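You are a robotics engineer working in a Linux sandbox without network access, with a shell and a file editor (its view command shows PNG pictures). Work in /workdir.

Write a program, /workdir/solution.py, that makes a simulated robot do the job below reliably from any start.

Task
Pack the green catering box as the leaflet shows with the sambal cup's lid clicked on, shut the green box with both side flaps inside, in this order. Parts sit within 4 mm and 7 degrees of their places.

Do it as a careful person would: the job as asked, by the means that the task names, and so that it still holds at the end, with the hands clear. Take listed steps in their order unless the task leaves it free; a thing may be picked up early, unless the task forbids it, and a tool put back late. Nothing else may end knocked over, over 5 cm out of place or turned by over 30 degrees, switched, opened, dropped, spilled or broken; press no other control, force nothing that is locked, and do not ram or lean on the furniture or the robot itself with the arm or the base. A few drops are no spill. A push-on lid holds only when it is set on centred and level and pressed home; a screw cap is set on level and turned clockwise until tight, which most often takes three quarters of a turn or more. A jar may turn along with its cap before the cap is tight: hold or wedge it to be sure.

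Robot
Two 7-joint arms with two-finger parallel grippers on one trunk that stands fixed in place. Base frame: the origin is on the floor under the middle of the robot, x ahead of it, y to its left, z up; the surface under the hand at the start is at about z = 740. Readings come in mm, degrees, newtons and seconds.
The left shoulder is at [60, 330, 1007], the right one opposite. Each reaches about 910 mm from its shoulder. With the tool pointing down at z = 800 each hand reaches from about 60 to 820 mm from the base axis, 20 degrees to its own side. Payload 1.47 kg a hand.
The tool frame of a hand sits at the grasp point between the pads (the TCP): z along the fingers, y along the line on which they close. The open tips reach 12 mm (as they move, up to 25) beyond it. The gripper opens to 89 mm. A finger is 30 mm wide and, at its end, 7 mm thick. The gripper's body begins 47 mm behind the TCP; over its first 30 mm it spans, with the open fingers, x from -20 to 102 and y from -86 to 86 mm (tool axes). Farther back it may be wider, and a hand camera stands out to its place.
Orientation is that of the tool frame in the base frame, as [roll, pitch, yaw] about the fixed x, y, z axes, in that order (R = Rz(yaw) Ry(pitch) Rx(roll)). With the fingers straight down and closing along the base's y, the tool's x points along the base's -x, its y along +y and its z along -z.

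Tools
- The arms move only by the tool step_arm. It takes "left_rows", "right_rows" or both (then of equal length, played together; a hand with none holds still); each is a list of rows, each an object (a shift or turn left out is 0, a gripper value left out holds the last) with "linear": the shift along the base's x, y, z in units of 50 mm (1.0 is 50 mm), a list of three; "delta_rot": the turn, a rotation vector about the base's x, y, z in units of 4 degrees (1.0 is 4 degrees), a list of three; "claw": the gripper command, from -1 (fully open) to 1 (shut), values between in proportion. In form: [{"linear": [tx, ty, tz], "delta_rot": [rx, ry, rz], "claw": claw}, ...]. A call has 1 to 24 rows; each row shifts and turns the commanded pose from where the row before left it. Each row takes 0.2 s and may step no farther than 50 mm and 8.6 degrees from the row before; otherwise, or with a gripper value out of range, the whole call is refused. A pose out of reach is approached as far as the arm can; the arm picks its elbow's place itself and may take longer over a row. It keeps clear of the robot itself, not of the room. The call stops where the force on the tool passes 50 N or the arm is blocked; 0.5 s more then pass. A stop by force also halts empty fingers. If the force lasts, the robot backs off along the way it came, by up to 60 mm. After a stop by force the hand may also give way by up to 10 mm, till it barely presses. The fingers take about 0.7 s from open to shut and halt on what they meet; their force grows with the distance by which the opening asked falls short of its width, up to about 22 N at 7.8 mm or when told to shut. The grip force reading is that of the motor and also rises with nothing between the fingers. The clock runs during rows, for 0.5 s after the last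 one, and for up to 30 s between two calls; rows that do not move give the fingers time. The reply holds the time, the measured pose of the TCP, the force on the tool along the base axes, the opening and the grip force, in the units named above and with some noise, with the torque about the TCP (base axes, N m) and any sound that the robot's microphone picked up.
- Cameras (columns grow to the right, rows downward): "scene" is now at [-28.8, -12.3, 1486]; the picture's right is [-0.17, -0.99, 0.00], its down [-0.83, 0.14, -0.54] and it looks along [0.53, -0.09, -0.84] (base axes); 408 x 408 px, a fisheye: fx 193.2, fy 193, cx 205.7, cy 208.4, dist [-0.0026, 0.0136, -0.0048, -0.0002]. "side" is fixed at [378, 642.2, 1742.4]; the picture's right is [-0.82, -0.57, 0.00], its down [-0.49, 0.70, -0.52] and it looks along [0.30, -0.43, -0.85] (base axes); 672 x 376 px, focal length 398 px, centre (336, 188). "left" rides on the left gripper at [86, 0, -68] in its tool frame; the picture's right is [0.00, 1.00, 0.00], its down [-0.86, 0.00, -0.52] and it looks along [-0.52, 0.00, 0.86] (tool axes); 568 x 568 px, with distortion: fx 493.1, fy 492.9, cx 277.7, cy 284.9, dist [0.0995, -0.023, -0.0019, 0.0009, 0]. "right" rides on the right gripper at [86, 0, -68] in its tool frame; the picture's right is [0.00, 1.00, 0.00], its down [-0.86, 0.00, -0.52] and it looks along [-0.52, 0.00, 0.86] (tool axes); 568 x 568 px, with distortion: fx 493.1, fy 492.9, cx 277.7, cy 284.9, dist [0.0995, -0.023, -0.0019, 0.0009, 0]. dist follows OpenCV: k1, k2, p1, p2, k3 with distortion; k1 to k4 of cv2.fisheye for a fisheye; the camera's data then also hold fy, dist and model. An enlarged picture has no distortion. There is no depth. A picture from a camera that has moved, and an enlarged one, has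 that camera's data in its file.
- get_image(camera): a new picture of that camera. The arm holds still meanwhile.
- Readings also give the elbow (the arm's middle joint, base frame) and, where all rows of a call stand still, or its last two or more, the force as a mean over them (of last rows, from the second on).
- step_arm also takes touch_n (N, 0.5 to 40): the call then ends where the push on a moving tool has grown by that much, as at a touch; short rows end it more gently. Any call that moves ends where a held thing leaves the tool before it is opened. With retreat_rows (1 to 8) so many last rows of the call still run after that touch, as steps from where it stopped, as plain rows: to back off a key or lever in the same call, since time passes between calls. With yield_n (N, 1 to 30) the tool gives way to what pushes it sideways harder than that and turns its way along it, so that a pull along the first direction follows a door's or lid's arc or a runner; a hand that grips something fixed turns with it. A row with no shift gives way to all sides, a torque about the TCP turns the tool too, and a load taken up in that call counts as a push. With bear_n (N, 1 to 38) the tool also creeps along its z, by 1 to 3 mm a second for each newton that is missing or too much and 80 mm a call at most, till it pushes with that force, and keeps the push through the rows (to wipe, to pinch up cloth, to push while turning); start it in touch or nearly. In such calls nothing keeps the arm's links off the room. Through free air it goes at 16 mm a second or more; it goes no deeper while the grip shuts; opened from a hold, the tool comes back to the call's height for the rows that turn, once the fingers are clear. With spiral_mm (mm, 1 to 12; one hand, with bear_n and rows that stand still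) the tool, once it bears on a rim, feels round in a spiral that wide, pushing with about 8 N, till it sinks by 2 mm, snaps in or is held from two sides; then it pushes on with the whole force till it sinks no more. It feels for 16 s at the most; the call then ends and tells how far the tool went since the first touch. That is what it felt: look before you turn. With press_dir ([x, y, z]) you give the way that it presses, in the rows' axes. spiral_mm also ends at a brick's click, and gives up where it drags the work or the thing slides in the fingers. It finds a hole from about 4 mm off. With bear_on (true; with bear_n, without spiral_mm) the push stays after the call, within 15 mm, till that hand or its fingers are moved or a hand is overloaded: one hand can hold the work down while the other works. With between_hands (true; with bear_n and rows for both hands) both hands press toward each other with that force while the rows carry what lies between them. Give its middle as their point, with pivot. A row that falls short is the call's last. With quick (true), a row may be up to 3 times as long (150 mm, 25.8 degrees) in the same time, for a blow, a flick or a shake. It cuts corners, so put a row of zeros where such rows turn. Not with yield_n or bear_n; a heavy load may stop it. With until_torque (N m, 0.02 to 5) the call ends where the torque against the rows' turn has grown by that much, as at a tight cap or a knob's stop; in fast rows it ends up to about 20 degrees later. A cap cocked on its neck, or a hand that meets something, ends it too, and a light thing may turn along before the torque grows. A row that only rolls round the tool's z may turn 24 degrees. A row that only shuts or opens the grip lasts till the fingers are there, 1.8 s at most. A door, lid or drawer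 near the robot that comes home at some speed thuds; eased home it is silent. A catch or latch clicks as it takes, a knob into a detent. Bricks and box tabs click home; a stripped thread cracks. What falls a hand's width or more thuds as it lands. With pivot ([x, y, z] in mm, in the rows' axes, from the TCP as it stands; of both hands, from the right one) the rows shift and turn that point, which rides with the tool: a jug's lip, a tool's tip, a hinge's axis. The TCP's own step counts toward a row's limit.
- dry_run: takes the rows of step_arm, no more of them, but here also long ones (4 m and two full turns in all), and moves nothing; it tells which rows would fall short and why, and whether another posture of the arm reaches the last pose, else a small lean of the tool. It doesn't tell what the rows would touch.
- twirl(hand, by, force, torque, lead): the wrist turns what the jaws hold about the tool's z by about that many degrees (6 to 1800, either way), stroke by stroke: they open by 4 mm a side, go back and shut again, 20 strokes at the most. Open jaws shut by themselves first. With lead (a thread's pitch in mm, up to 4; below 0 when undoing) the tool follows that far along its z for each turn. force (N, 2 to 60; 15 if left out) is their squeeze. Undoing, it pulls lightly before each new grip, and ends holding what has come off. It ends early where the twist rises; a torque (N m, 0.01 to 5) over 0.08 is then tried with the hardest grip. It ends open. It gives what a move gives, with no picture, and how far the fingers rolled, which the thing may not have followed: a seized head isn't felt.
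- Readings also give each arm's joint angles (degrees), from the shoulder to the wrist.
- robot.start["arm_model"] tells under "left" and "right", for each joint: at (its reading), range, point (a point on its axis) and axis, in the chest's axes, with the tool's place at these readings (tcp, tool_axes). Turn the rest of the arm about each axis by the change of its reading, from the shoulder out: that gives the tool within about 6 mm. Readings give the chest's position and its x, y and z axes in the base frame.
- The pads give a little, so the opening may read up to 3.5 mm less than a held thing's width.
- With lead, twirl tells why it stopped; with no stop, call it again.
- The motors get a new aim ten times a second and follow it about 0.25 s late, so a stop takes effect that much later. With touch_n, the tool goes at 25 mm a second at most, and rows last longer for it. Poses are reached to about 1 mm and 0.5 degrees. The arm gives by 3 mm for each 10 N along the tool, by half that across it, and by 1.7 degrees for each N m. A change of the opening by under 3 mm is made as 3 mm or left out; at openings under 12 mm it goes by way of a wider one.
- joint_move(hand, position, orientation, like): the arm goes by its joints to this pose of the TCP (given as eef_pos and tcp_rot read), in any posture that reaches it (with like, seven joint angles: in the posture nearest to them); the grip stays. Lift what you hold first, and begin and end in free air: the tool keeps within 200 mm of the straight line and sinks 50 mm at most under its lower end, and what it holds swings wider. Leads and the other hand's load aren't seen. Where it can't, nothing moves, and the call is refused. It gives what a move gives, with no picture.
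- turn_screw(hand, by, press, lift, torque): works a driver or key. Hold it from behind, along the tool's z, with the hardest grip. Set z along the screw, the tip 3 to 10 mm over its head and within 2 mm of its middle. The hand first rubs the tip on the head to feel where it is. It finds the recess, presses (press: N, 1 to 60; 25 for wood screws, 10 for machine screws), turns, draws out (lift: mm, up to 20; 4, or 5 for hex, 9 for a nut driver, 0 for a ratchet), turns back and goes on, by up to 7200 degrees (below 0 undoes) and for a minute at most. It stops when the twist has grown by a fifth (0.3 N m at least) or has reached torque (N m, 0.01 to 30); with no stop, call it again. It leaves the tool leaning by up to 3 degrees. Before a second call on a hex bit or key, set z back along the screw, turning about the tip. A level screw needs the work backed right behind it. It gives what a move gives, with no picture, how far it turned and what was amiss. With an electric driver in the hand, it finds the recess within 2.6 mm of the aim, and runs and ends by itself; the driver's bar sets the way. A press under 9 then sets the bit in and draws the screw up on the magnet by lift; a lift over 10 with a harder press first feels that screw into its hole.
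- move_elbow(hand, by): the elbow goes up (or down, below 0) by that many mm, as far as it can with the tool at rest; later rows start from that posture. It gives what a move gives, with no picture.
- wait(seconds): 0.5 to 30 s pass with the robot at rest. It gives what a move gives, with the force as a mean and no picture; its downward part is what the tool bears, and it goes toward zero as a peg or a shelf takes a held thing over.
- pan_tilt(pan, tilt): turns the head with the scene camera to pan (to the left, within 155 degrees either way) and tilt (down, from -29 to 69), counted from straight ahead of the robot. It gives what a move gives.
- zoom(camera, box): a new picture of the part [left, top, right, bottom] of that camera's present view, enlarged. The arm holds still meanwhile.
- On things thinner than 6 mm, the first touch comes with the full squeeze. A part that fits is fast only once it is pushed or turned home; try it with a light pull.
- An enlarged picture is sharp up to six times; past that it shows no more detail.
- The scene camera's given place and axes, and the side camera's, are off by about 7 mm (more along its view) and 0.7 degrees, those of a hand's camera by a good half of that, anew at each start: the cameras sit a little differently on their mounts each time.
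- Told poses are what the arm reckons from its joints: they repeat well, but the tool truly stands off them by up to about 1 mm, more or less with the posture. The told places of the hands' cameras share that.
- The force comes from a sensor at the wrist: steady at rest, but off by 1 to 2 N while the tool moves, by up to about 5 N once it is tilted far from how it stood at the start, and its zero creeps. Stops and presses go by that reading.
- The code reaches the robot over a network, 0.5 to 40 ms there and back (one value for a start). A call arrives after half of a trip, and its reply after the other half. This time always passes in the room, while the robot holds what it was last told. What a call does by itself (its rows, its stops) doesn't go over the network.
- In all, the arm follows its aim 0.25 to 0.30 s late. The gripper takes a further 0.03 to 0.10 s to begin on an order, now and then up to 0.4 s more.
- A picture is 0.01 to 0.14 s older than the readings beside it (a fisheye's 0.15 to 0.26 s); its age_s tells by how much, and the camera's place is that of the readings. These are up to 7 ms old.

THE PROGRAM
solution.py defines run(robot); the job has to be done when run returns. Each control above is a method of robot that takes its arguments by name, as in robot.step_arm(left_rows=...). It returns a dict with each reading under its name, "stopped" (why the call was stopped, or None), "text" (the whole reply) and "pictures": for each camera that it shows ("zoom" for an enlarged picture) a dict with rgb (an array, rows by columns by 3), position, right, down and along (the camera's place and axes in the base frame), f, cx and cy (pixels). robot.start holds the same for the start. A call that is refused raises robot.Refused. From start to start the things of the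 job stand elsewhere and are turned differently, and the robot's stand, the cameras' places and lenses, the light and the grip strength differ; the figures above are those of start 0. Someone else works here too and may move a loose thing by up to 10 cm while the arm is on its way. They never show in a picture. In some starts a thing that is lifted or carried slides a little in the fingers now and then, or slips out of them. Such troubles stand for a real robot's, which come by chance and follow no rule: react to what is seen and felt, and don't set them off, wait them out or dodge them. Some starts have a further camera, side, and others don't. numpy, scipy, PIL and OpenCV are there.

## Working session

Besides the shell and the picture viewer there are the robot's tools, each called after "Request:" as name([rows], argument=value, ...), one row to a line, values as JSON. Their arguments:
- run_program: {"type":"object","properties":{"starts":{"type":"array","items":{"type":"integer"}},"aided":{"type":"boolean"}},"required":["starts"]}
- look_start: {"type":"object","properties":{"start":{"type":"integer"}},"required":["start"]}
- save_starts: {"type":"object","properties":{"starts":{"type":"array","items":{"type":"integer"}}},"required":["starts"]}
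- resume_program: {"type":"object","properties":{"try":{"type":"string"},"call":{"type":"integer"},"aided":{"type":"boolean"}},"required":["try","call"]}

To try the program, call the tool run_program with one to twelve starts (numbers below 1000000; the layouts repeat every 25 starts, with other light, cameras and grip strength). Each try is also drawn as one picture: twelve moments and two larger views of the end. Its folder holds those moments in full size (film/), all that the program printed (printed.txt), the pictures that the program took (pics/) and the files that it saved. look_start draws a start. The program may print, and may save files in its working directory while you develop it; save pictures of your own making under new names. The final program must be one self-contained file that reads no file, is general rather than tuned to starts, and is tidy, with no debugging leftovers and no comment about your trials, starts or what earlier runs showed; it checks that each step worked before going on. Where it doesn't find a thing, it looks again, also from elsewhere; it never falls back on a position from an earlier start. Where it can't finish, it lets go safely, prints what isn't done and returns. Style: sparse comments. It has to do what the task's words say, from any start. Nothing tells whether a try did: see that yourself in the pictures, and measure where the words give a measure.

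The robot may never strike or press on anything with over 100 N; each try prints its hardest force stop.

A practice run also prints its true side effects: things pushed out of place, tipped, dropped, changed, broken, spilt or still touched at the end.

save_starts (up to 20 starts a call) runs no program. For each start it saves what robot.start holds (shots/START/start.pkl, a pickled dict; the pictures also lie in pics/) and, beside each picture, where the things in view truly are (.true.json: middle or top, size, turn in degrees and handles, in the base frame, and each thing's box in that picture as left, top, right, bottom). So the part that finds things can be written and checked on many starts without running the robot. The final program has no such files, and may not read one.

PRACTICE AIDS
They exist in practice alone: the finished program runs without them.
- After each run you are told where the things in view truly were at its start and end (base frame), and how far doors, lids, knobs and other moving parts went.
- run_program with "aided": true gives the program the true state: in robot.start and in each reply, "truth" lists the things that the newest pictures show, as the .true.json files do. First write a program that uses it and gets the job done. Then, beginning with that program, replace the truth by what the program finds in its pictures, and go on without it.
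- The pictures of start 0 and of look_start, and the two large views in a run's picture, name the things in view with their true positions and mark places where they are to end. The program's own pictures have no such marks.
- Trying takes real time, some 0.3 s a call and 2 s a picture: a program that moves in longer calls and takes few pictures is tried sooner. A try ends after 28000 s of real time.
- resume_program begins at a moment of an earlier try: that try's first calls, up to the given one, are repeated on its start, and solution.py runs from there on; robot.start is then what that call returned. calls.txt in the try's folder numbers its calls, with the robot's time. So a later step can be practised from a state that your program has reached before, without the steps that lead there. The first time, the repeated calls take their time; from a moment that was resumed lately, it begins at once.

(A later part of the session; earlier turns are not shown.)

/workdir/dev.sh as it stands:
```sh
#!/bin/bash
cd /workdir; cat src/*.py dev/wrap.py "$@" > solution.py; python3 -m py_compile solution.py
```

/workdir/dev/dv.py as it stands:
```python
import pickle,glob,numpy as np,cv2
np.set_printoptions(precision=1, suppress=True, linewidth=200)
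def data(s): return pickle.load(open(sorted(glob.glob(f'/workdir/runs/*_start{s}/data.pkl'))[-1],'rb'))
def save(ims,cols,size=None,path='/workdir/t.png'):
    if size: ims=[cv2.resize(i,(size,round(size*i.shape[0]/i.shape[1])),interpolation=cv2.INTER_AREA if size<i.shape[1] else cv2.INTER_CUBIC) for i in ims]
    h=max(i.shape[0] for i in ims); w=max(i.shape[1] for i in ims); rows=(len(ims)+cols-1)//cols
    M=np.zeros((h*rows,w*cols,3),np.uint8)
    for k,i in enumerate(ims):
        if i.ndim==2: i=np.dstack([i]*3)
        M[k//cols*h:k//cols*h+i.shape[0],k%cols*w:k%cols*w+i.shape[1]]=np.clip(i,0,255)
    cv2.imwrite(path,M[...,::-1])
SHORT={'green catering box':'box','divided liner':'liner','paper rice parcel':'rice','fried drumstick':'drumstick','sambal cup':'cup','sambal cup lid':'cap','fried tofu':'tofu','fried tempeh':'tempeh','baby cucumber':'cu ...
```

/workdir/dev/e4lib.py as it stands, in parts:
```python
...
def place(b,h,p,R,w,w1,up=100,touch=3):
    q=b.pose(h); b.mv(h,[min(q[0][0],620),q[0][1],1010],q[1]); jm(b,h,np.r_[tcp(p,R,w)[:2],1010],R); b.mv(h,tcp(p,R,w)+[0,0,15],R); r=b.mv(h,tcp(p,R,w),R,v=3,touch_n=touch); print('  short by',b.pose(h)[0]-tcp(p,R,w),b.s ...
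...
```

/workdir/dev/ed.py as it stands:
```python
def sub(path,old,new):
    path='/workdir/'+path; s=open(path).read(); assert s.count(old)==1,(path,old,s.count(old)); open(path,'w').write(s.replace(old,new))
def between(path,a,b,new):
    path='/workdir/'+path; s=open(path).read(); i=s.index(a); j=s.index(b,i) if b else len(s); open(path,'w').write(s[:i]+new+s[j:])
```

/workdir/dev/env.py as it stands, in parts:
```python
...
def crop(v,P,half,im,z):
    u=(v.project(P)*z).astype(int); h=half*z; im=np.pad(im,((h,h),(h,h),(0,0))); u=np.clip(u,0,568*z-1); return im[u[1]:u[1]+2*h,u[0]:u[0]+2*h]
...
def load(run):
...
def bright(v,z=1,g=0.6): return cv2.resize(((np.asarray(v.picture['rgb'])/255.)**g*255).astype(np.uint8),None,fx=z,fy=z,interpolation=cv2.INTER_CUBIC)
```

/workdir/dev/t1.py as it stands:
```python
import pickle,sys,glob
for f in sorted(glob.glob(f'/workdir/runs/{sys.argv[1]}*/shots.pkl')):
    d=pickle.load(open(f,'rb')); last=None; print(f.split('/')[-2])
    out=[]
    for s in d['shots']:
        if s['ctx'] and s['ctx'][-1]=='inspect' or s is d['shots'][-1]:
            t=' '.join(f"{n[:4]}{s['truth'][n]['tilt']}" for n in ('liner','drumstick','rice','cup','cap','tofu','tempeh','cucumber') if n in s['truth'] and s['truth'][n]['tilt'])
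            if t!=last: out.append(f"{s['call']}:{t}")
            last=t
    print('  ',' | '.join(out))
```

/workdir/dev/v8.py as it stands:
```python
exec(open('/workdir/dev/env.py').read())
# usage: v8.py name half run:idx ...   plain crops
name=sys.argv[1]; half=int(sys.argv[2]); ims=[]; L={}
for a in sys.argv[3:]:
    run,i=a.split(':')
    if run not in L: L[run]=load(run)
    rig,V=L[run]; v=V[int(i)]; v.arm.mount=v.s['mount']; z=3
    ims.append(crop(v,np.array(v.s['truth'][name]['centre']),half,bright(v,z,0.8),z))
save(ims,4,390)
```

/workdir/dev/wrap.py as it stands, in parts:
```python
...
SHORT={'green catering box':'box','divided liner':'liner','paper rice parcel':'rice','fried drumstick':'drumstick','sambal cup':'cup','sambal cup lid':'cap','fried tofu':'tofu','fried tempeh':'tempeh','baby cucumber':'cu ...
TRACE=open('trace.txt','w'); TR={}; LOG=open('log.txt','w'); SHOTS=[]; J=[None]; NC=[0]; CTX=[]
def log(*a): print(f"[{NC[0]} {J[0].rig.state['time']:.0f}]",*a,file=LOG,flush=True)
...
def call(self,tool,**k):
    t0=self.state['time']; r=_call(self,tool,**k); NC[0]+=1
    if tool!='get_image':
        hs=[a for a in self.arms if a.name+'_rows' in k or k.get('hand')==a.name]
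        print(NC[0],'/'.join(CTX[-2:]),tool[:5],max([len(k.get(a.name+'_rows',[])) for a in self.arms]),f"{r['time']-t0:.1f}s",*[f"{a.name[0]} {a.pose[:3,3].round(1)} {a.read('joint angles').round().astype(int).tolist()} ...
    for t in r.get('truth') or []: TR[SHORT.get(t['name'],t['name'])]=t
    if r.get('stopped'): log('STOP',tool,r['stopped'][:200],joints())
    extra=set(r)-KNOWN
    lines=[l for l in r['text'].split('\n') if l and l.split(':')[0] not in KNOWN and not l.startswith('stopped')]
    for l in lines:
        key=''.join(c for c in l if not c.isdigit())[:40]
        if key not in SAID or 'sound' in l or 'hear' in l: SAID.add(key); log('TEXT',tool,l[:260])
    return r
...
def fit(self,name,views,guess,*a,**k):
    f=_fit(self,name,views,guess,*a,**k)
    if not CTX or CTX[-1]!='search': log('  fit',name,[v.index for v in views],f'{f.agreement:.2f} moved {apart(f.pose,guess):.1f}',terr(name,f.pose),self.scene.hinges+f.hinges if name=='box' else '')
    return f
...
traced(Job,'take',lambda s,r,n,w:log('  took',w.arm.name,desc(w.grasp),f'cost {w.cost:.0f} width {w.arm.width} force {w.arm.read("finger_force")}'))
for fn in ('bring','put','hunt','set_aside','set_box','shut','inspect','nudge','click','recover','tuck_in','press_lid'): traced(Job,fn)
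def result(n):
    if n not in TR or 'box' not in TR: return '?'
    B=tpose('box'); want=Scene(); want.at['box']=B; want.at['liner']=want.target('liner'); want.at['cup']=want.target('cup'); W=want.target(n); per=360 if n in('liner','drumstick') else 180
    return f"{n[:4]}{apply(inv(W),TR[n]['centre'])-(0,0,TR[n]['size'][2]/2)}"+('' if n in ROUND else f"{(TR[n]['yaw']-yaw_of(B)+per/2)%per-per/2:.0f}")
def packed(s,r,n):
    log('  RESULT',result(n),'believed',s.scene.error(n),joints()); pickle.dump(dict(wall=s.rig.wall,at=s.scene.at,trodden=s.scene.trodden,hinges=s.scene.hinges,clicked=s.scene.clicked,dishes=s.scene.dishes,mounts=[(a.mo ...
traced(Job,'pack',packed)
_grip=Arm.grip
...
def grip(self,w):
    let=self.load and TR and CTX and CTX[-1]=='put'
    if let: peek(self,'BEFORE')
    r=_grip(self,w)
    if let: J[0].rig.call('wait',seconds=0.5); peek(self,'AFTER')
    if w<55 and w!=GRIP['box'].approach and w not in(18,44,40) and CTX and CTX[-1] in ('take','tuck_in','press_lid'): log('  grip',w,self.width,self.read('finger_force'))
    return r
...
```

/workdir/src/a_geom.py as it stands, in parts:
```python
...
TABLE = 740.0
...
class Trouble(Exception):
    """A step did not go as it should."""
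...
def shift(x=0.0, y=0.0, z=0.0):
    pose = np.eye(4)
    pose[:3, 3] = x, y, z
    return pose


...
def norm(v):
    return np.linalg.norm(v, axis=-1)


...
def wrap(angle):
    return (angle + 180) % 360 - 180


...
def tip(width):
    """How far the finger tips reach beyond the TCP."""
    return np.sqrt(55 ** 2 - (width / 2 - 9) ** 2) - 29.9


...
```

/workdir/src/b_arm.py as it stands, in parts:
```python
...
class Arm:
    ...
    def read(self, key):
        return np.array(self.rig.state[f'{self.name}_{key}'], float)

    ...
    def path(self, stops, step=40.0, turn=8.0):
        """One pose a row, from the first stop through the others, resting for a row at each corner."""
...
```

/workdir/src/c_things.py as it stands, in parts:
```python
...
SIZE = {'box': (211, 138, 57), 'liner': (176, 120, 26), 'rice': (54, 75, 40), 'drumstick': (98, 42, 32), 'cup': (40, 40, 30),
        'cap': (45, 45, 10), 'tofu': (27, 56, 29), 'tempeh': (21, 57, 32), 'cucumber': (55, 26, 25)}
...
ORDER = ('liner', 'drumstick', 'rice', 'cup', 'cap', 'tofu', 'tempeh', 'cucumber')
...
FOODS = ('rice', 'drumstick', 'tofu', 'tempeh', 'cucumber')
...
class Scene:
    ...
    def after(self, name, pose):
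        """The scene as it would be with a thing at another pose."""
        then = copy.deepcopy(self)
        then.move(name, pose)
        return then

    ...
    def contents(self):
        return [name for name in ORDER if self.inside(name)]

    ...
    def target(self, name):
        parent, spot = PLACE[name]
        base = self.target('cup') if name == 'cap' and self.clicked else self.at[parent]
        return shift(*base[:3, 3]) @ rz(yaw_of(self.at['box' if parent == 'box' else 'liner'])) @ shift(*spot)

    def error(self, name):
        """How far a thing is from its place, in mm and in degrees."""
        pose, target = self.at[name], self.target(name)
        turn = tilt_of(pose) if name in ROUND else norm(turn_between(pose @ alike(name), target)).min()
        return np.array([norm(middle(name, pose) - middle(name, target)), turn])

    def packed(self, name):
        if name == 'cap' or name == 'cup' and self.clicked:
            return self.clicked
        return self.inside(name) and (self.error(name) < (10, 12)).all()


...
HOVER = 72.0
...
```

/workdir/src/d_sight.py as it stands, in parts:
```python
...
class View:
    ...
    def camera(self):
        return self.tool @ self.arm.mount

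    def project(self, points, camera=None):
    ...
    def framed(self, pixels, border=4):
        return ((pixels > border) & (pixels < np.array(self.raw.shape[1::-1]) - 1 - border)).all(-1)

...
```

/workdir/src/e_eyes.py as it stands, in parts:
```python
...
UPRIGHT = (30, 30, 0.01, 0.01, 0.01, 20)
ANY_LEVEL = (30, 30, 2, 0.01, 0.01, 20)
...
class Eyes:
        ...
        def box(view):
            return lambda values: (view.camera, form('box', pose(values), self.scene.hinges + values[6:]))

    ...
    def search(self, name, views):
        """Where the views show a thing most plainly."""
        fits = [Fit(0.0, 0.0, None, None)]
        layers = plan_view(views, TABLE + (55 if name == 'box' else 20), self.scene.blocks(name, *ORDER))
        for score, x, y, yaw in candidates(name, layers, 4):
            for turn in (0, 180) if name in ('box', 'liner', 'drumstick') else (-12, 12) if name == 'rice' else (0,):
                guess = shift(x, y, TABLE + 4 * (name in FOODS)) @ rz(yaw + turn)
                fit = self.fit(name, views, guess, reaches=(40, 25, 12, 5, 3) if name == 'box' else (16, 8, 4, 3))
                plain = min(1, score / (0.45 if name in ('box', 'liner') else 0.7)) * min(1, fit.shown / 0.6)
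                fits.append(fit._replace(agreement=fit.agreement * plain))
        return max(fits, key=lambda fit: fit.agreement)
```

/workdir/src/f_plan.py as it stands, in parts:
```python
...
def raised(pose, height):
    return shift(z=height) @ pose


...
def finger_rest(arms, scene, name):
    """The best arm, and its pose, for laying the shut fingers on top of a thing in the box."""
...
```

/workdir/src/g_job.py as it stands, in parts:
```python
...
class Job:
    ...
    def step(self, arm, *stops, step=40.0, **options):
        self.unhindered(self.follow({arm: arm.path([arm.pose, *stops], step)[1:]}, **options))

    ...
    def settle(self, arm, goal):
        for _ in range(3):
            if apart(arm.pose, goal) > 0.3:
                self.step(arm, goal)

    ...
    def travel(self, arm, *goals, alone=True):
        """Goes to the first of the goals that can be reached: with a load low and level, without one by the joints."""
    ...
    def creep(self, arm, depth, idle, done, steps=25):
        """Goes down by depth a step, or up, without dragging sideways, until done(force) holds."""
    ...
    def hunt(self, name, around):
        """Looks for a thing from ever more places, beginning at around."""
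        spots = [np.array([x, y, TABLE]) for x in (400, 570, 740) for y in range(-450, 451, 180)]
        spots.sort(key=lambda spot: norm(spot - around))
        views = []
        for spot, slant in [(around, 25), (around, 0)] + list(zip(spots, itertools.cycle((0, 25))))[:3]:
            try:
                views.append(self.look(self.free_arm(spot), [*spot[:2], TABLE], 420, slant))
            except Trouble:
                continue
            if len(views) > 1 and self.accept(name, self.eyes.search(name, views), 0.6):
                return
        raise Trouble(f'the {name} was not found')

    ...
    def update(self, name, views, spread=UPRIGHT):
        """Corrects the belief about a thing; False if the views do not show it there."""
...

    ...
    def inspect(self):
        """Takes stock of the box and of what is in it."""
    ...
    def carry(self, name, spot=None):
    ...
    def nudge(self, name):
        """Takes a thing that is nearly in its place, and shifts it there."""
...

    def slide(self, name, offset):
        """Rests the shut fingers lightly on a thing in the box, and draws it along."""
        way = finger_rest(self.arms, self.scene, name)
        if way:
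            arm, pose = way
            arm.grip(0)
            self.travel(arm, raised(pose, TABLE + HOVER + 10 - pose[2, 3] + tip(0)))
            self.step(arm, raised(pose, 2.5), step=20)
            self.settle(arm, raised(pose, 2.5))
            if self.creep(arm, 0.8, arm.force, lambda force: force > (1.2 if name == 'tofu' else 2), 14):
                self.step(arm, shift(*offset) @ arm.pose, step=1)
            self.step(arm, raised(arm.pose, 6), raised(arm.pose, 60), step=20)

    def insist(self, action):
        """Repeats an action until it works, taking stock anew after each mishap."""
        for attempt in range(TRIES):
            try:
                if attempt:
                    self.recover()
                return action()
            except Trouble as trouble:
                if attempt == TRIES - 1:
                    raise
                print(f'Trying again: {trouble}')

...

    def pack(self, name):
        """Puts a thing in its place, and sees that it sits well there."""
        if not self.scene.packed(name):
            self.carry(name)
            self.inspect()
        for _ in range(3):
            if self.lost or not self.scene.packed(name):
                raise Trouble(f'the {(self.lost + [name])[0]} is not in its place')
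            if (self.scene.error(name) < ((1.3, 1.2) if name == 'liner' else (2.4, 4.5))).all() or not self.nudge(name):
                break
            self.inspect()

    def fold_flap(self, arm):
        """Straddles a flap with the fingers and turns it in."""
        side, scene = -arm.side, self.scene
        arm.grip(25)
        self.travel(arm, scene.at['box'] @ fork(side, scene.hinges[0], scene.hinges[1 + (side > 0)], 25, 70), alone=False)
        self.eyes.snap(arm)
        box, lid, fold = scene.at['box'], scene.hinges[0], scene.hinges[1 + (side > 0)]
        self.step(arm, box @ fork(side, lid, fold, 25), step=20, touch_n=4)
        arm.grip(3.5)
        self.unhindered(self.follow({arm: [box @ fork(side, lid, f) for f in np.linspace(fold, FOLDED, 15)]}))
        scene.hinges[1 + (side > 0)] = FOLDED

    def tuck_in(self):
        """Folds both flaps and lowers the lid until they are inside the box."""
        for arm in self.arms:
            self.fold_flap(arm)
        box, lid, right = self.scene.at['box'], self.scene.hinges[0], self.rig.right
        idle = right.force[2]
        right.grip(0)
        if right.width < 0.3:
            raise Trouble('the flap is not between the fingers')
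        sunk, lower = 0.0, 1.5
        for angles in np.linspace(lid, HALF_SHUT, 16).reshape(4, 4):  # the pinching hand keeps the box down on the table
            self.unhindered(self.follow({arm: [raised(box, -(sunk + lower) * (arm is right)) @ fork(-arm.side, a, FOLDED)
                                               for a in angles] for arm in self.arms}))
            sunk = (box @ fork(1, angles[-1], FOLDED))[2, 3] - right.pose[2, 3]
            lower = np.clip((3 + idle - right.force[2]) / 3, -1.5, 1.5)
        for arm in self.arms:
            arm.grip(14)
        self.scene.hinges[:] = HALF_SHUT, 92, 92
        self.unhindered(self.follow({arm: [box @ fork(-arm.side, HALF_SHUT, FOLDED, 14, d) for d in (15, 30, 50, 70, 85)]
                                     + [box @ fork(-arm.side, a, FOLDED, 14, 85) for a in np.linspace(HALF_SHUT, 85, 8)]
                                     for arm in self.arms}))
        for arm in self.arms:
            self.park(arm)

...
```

View /workdir/t.png

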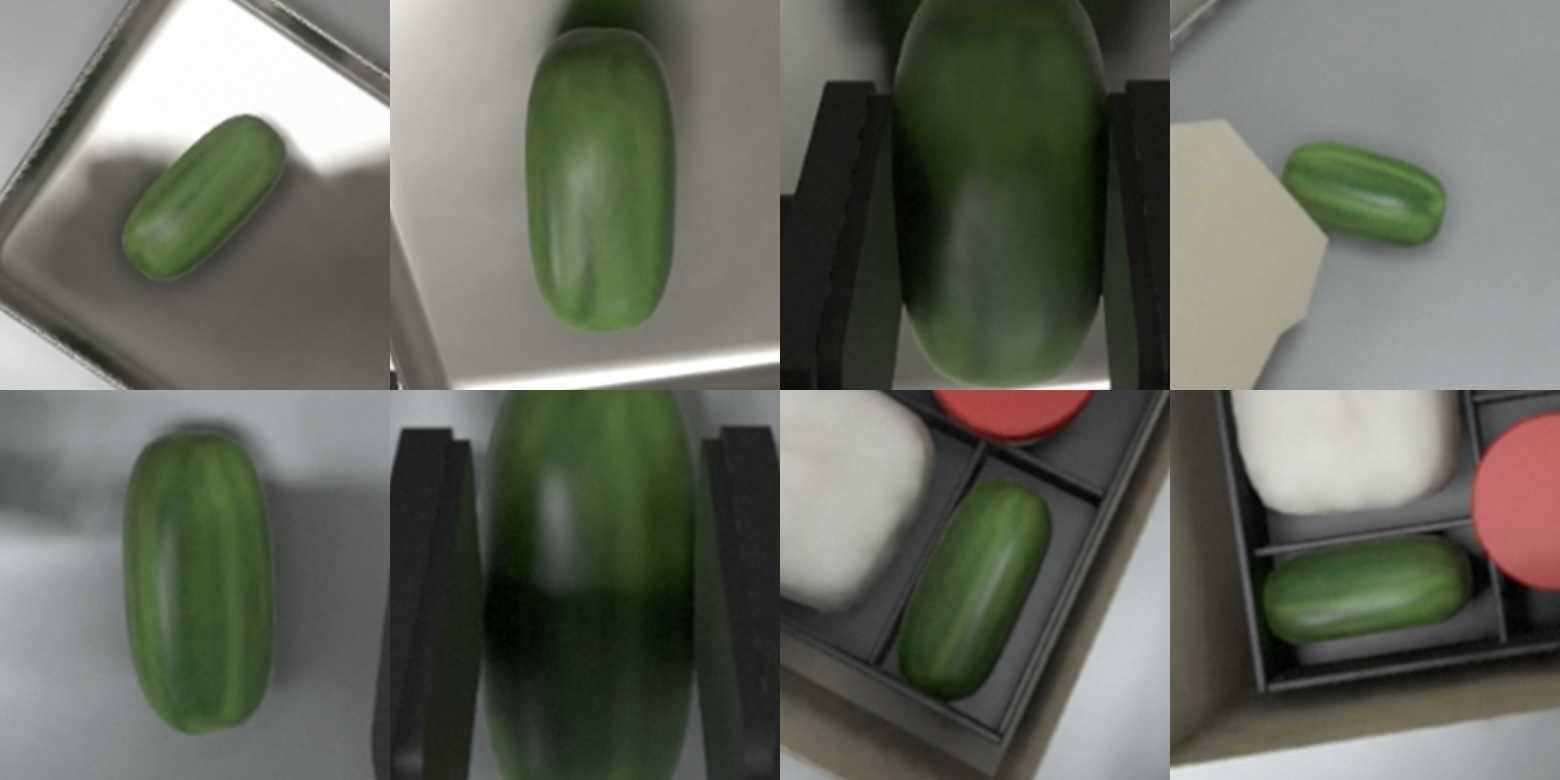

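```bash
cd /workdir && for f in runs/03[23]_start*/log.txt runs/024_start*/log.txt; do grep -h "TROUBLE in" $f | grep -v "in pack\|in set_box\|in recover" | sed "s|^|$(echo $f | cut -d/ -f2) |" | cut -c1-130; done | head -70; sed -n '/tuck_in/,$p' runs/033_start0/log.txt | cut -c1-200; cat runs/033_start0/printed.txt
```

```text
032_start0 [33 60] TROUBLE in take the box is not between the fingers
032_start0 [53 83] TROUBLE in take the box is not between the fingers
032_start0 [73 106] TROUBLE in take the box is not between the fingers
032_start0 [93 130] TROUBLE in take the box is not between the fingers
032_start0 [113 153] TROUBLE in take the box is not between the fingers
032_start0 [133 176] TROUBLE in take the box is not between the fingers
032_start1 [137 190] TROUBLE in bring the rice slipped out of the fingers
032_start1 [155 216] TROUBLE in take stopped in row 5 (left hand): the force on the tool changed by as much as was asked; the comm
032_start1 [164 231] TROUBLE in take the rice is not where it was
032_start1 [190 262] TROUBLE in bring the rice slipped out of the fingers
032_start1 [218 295] TROUBLE in bring the rice slipped out of the fingers
032_start1 [247 329] TROUBLE in bring the rice slipped out of the fingers
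032_start2 [33 60] TROUBLE in take the box is not between the fingers
032_start2 [54 87] TROUBLE in take the box is not between the fingers
032_start2 [75 114] TROUBLE in take the box is not between the fingers
032_start2 [96 141] TROUBLE in take the box is not between the fingers
032_start2 [117 169] TROUBLE in take the box is not between the fingers
032_start2 [138 196] TROUBLE in take the box is not between the fingers
032_start3 [38 66] TROUBLE in take the box is not between the fingers
032_start3 [58 93] TROUBLE in take the box is not between the fingers
032_start3 [78 121] TROUBLE in take the box is not between the fingers
032_start3 [98 149] TROUBLE in take the box is not between the fingers
032_start3 [118 177] TROUBLE in take the box is not between the fingers
032_start3 [138 205] TROUBLE in take the box is not between the fingers
032_start4 [33 66] TROUBLE in take the box is not between the fingers
032_start4 [55 107] TROUBLE in take the box is not between the fingers
032_start4 [77 147] TROUBLE in take the box is not between the fingers
032_start4 [99 189] TROUBLE in take the box is not between the fingers
032_start4 [121 230] TROUBLE in take the box is not between the fingers
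032_start4 [143 271] TROUBLE in take the box is not between the fingers
032_start5 [89 134] TROUBLE in take the liner is not where it was
032_start5 [235 316] TROUBLE in bring the rice slipped out of the fingers
032_start5 [264 350] TROUBLE in bring the rice slipped out of the fingers
032_start6 [29 52] TROUBLE in take the box is not between the fingers
032_start6 [49 77] TROUBLE in take the box is not between the fingers
032_start6 [69 103] TROUBLE in take the box is not between the fingers
032_start6 [86 126] TROUBLE in take the box is not between the fingers
032_start6 [106 152] TROUBLE in take the box is not between the fingers
032_start6 [126 178] TROUBLE in take the box is not between the fingers
032_start7 [33 60] TROUBLE in take the box is not between the fingers
032_start7 [50 82] TROUBLE in take the box is not between the fingers
032_start7 [70 105] TROUBLE in take the box is not between the fingers
032_start7 [90 128] TROUBLE in take the box is not between the fingers
032_start7 [110 152] TROUBLE in take the box is not between the fingers
032_start7 [130 176] TROUBLE in take the box is not between the fingers
033_start0 [98 140] TROUBLE in take stopped in row 5 (left hand): the force on the tool changed by as much as was asked; the comma
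033_start0 [98 140] TROUBLE in nudge stopped in row 5 (left hand): the force on the tool changed by as much as was asked; the comm
033_start0 [262 346] TROUBLE in take stopped in row 5 (right hand): the force on the tool changed by as much as was asked; the com
033_start0 [262 346] TROUBLE in nudge stopped in row 5 (right hand): the force on the tool changed by as much as was asked; the co
033_start0 [517 660] TROUBLE in put stopped in row 1 (right hand): the force on the tool changed by as much as was asked; the comm
033_start1 [161 215] TROUBLE in bring the rice slipped out of the fingers
033_start1 [190 248] TROUBLE in bring the rice slipped out of the fingers
033_start1 [206 273] TROUBLE in take the rice is not where it was
033_start1 [222 301] TROUBLE in take the rice is not where it was
033_start1 [238 330] TROUBLE in take the rice is not where it was
033_start1 [254 358] TROUBLE in take the rice is not where it was
033_start2 [94 145] TROUBLE in take stopped in row 5 (left hand): the force on the tool changed by as much as was asked; the comma
033_start2 [94 145] TROUBLE in nudge stopped in row 5 (left hand): the force on the tool changed by as much as was asked; the comm
033_start2 [250 363] TROUBLE in inspect stopped in row 8 (right hand): the arm was blocked (forearm on something outside); the com
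033_start2 [251 365] TROUBLE in inspect stopped in row 2 (right hand): the arm was blocked (forearm on something outside); the com
033_start2 [252 368] TROUBLE in inspect stopped in row 2 (right hand): the arm was blocked (forearm on something outside); the com
033_start2 [253 369] TROUBLE in inspect stopped in row 2 (right hand): the arm was blocked (forearm on something outside); the com
033_start2 [254 371] TROUBLE in inspect stopped in row 2 (right hand): the arm was blocked (forearm on something outside); the com
033_start2 [255 373] TROUBLE in inspect stopped in row 2 (right hand): the arm was blocked (forearm on something outside); the com
033_start4 [83 130] TROUBLE in take the left hand has no free way
033_start4 [484 620] TROUBLE in take the cucumber is not where it was
033_start5 [127 179] TROUBLE in take stopped in row 5 (left hand): the force on the tool changed by as much as was asked; the comm
033_start5 [127 179] TROUBLE in nudge stopped in row 5 (left hand): the force on the tool changed by as much as was asked; the com
033_start5 [139 198] TROUBLE in take stopped in row 5 (left hand): the force on the tool changed by as much as was asked; the comm
033_start5 [139 198] TROUBLE in nudge stopped in row 5 (left hand): the force on the tool changed by as much as was asked; the com
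[577 760] tuck_in
[578 762]   grip 25 24.5 0.0
[582 771]   grip 3.5 3.2 0.1
[584 776]   grip 25 24.8 0.1
[590 786]   grip 3.5 3.6 0.1
[592 790]   grip 0 0.4 16.8
[597 797]   grip 14 14.0 0.0
[598 798]   grip 14 14.0 0.1
[607 817]   fit box [147, 148] 0.91 moved 1.4 err [ 0.5  0.3 -0.5] -0.0 [47. 92. 92.]
[607 817] press_lid
[608 818]   grip 0 0.0 17.4
[611 826] TEXT step_arm heard: thud
[617 830]   creep 1.5 True 6 [ 0.3 -0.1 -6.2] [-2.1 -1.8  6.1] snapthud
[623 841]   fit box [149, 150] 0.89 moved 1.0 err [-0.3 -0.3 -0.5] 0.1 [-2. 97. 97.]
Trying again: stopped in row 5 (left hand): the force on the tool changed by as much as was asked; the commanded pose now lies on the row's line, as far along as the tool got
Trying again: stopped in row 5 (right hand): the force on the tool changed by as much as was asked; the commanded pose now lies on the row's line, as far along as the tool got
Trying again: stopped in row 1 (right hand): the force on the tool changed by as much as was asked; the commanded pose now lies on the row's line, as far along as the tool got
t=844 cpu=80 line[ 1.  -1.  -0.5]0 drum[ 1.3 -0.6 -0.5]1 rice[-1.6 -0.7 -1.5]1 cup[-0.4 -3.5 -1.5] cap[-0.4 -3.5 -0.5] tofu[ 2.7 -2.6 -1. ]3 temp[-1.8 -3.5 -1.5]-1 cucu[-1.9 -1.2 -1. ]-1
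```

```bash
cd /workdir && grep -n "cup" runs/023_start6/log.txt | cut -c1-160 | tail -20; python3 - <<'E'
exec(open('/workdir/dev/env.py').read())
for r in ('023_start6','023_start11'):
    import pickle
    d=pickle.load(open(f'/workdir/runs/{r}/shots.pkl','rb'))
    print(r,[(i,s['truth']['cup']['tilt'],s['truth']['cup']['centre']) for i,s in enumerate(d['shots']) if 'cup' in s['truth']][-12:])
E
```

```text
148:[291 524] hunt cup
149:[296 535]   search cup 2 0.39 err [269.5  67.   -4. ] 
150:[298 536]   search cup 3 0.43 err [269.5  66.9  -4. ] 
151:[300 538]   search cup 4 0.33 err [271.9  59.6  -4. ] 
152:[302 541]   search cup 5 0.36 err [271.5  63.   -4. ] 
153:[305 549]   search cup 6 0.36 err [271.5  63.   -4. ] 
154:[308 556]   search cup 7 0.36 err [271.5  63.   -4. ] 
155:[311 564]   search cup 8 0.33 err [271.8  61.9  -4. ] 
156:[314 569]   search cup 9 0.33 err [271.8  61.9  -4. ] 
157:[316 573]   search cup 10 0.30 err [276.2  74.9  -4. ] 
158:[318 576]   search cup 11 0.31 err [279.   26.6  -4. ] 
159:[321 584]   search cup 12 0.31 err [279.1  25.7  -4. ] 
160:[324 590]   search cup 13 0.35 err [ 494.5 -277.6   -4. ] 
161:[327 596]   search cup 14 0.35 err [ 494.5 -277.6   -4. ] 
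162:[329 600]   search cup 15 0.35 err [ 494.5 -277.6   -4. ] 
163:[331 604]   search cup 16 0.42 err [437.5 675.6  -4. ] 
164:[334 611]   search cup 17 0.42 err [437.5 675.6  -4. ] 
165:[336 615]   search cup 18 0.42 err [437.5 675.6  -4. ] 
166:[338 619]   search cup 19 0.35 err [ 494.5 -277.6   -4. ] 
167:[338 619] TROUBLE in hunt the cup was not found
023_start6 [(104, 85, [431.0, -209.0, 759.0]), (105, 85, [431.0, -209.0, 759.0]), (106, 85, [431.0, -209.0, 759.0]), (107, 85, [431.0, -209.0, 759.0]), (108, 85, [431.0, -209.0, 759.0]), (109, 85, [431.0, -209.0, 759.0]), (110, 85, [431.0, -209.0, 759.0]), (111, 85, [431.0, -209.0, 759.0]), (112, 85, [431.0, -209.0, 759.0]), (113, 85, [431.0, -209.0, 759.0]), (114, 85, [431.0, -209.0, 759.0]), (115, 85, [431.0, -209.0, 759.0])]
023_start11 [(43, 0, [451.0, -209.0, 755.0]), (44, 0, [449.0, -213.0, 755.0]), (45, 0, [449.0, -213.0, 755.0]), (46, 0, [449.0, -213.0, 755.0]), (47, 0, [449.0, -213.0, 755.0]), (48, 0, [447.0, -211.0, 755.0]), (49, 0, [475.0, -35.0, 826.0]), (50, 0, [475.0, -34.0, 758.0]), (51, 0, [475.0, -34.0, 758.0]), (52, 0, [475.0, -34.0, 758.0]), (53, 0, [475.0, -34.0, 758.0]), (54, 0, [475.0, -34.0, 758.0])]
```

```bash
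cd /workdir && python3 - <<'E'
exec(open('/workdir/dev/env.py').read())
rig,V=load('023_start6'); ims=[]
for v in V:
    t=v.s['truth'].get('cup')
    if t and v.framed(v.project(np.array(t['centre'])),30) and (t['tilt']>50 or v.index in(36,37,38,39)) and norm(v.camera[:3,3]-t['centre'])<470:
        v.arm.mount=v.s['mount']; ims.append(crop(v,np.array(t['centre']),45,bright(v,4,0.8),4)); print(v.index,end=' ')
save(ims[:15],5,300)
E
```

```text
37 38 39 40 41 42 43 44 59 60 61 62 63 78 79 80 81 82 97 98 99 100 101 
```

View /workdir/t.png

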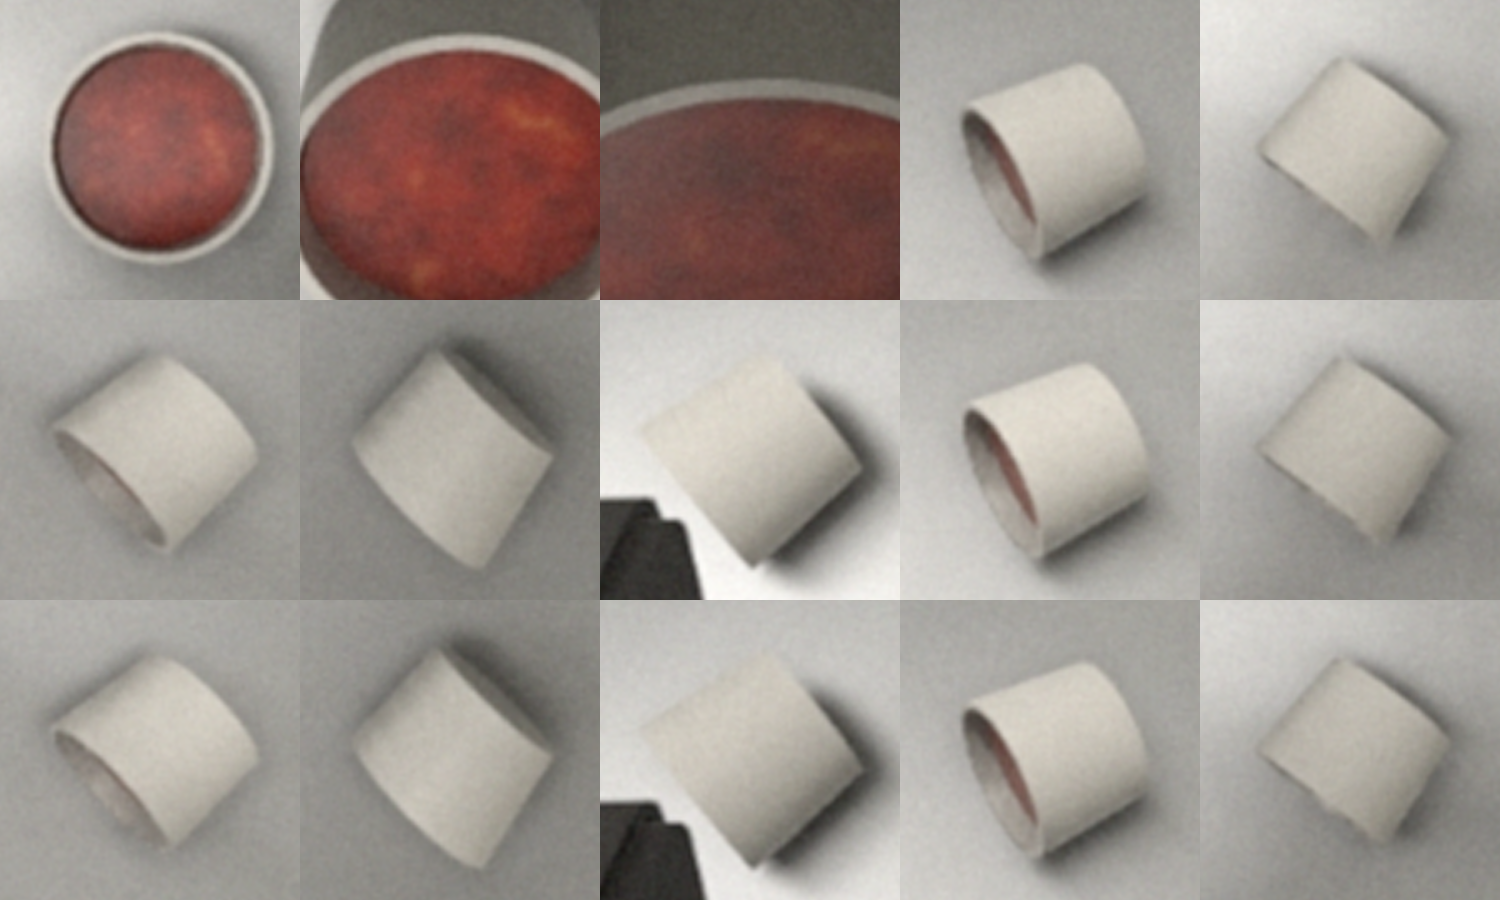

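```bash
cd /workdir
python3 - <<'E'
import sys; sys.path.insert(0,'/workdir/dev')
from ed import *
sub('src/c_things.py','''    def packed(self, name):''','''    def offset(self, name):
        """The shift that brings a thing to its place, counted half from the liner and half from the box."""
        ideal = self.after('liner', self.target('liner'))
        return ((self.target(name) + ideal.target(name)) / 2 - self.at[name])[:2, 3]

    def packed(self, name):''')
between('src/g_job.py','    def pack(self, name):','    def fold_flap','''    def correct(self, name):
        """Sets right a thing that sits off its place in the box; False if there is nothing to be done."""
        shifted, turned = self.scene.error(name)
        if name == 'liner':
            return self.scene.contents() == [name] and (shifted > 1.6 or turned > 1.2) and self.nudge(name)
        if name in FOODS and turned > 4.5 and self.nudge(name):
            return True
        return name != 'cup' and norm(self.scene.offset(name)) > 1.7 and self.slide(name)

    def pack(self, name):
        """Puts a thing in its place, and sees that all in the box sits well."""
        due = ORDER[:ORDER.index(name) + 1]
        for thing in due:
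            if not self.scene.packed(thing):
                self.carry(thing)
                self.inspect()
        for attempt in range(4):
            for thing in due:
                if thing in self.lost or not self.scene.packed(thing):
                    raise Trouble(f'the {thing} is not in its place')
            if attempt == 3 or not [thing for thing in due if self.correct(thing)]:
                break
            self.inspect()

''')
between('src/g_job.py','    def slide(self, name, offset):','    def insist','''    def slide(self, name):
        """Rests the shut fingers lightly on a thing in the box, and draws it to its place."""
        way = finger_rest(self.arms, self.scene, name)
        if way:
            arm, pose = way
            arm.grip(0)
            self.travel(arm, raised(pose, TABLE + HOVER + 10 - pose[2, 3] + tip(0)))
            self.step(arm, raised(pose, 5), step=20)
            self.settle(arm, raised(pose, 5))
            if self.creep(arm, 0.9, arm.force, lambda force: force > (1.2 if name == 'tofu' else 2), 14):
                self.step(arm, shift(*self.scene.offset(name)) @ arm.pose, step=1)
            self.step(arm, raised(arm.pose, 6), raised(arm.pose, 60), step=20)
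        return bool(way)

''')
sub('src/g_job.py',"list(zip(spots, itertools.cycle((0, 25))))[:3]","list(zip(spots, itertools.cycle((0, 25))))[:4]")
sub('src/g_job.py',"if right.width < 0.3:","if right.width < 0.2:")
sub('src/e_eyes.py',"fit = self.fit(name, views, guess, reaches=","fit = self.fit(name, views, guess, ANY_LEVEL if name in FOODS and name in self.scene.at else UPRIGHT, reaches=")
sub('dev/wrap.py',"'nudge','click'","'nudge','slide','click'")
sub('dev/wrap.py',"    for t in r.get('truth') or []: TR[SHORT.get(t['name'],t['name'])]=t\n","""    for t in r.get('truth') or []:
        n=SHORT.get(t['name'],t['name']); o=TR.get(n)
        if o and n in SIZE and n not in HELD and norm(np.subtract(t['centre'],o['centre']))>8: log('  MOVED',n,o['centre'],'->',t['centre'],t['yaw'],t['tilt'],'/'.join(CTX))
        if n in HELD and not any(a.load and a.load.name==n for a in self.arms): HELD.discard(n)
        TR[n]=t
    HELD.update(a.load.name for a in self.arms if a.load)
""")
sub('dev/wrap.py',"TR={}; LOG","TR={}; HELD=set(); LOG")
sub('dev/wrap.py',"def packed(s,r,n):\n    log('  RESULT',result(n),","def packed(s,r,n):\n    log('  ALL',*[result(m) for m in s.scene.contents()])\n    log('  RESULT',result(n),")
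E
./dev.sh
```

```text
(no output)
```

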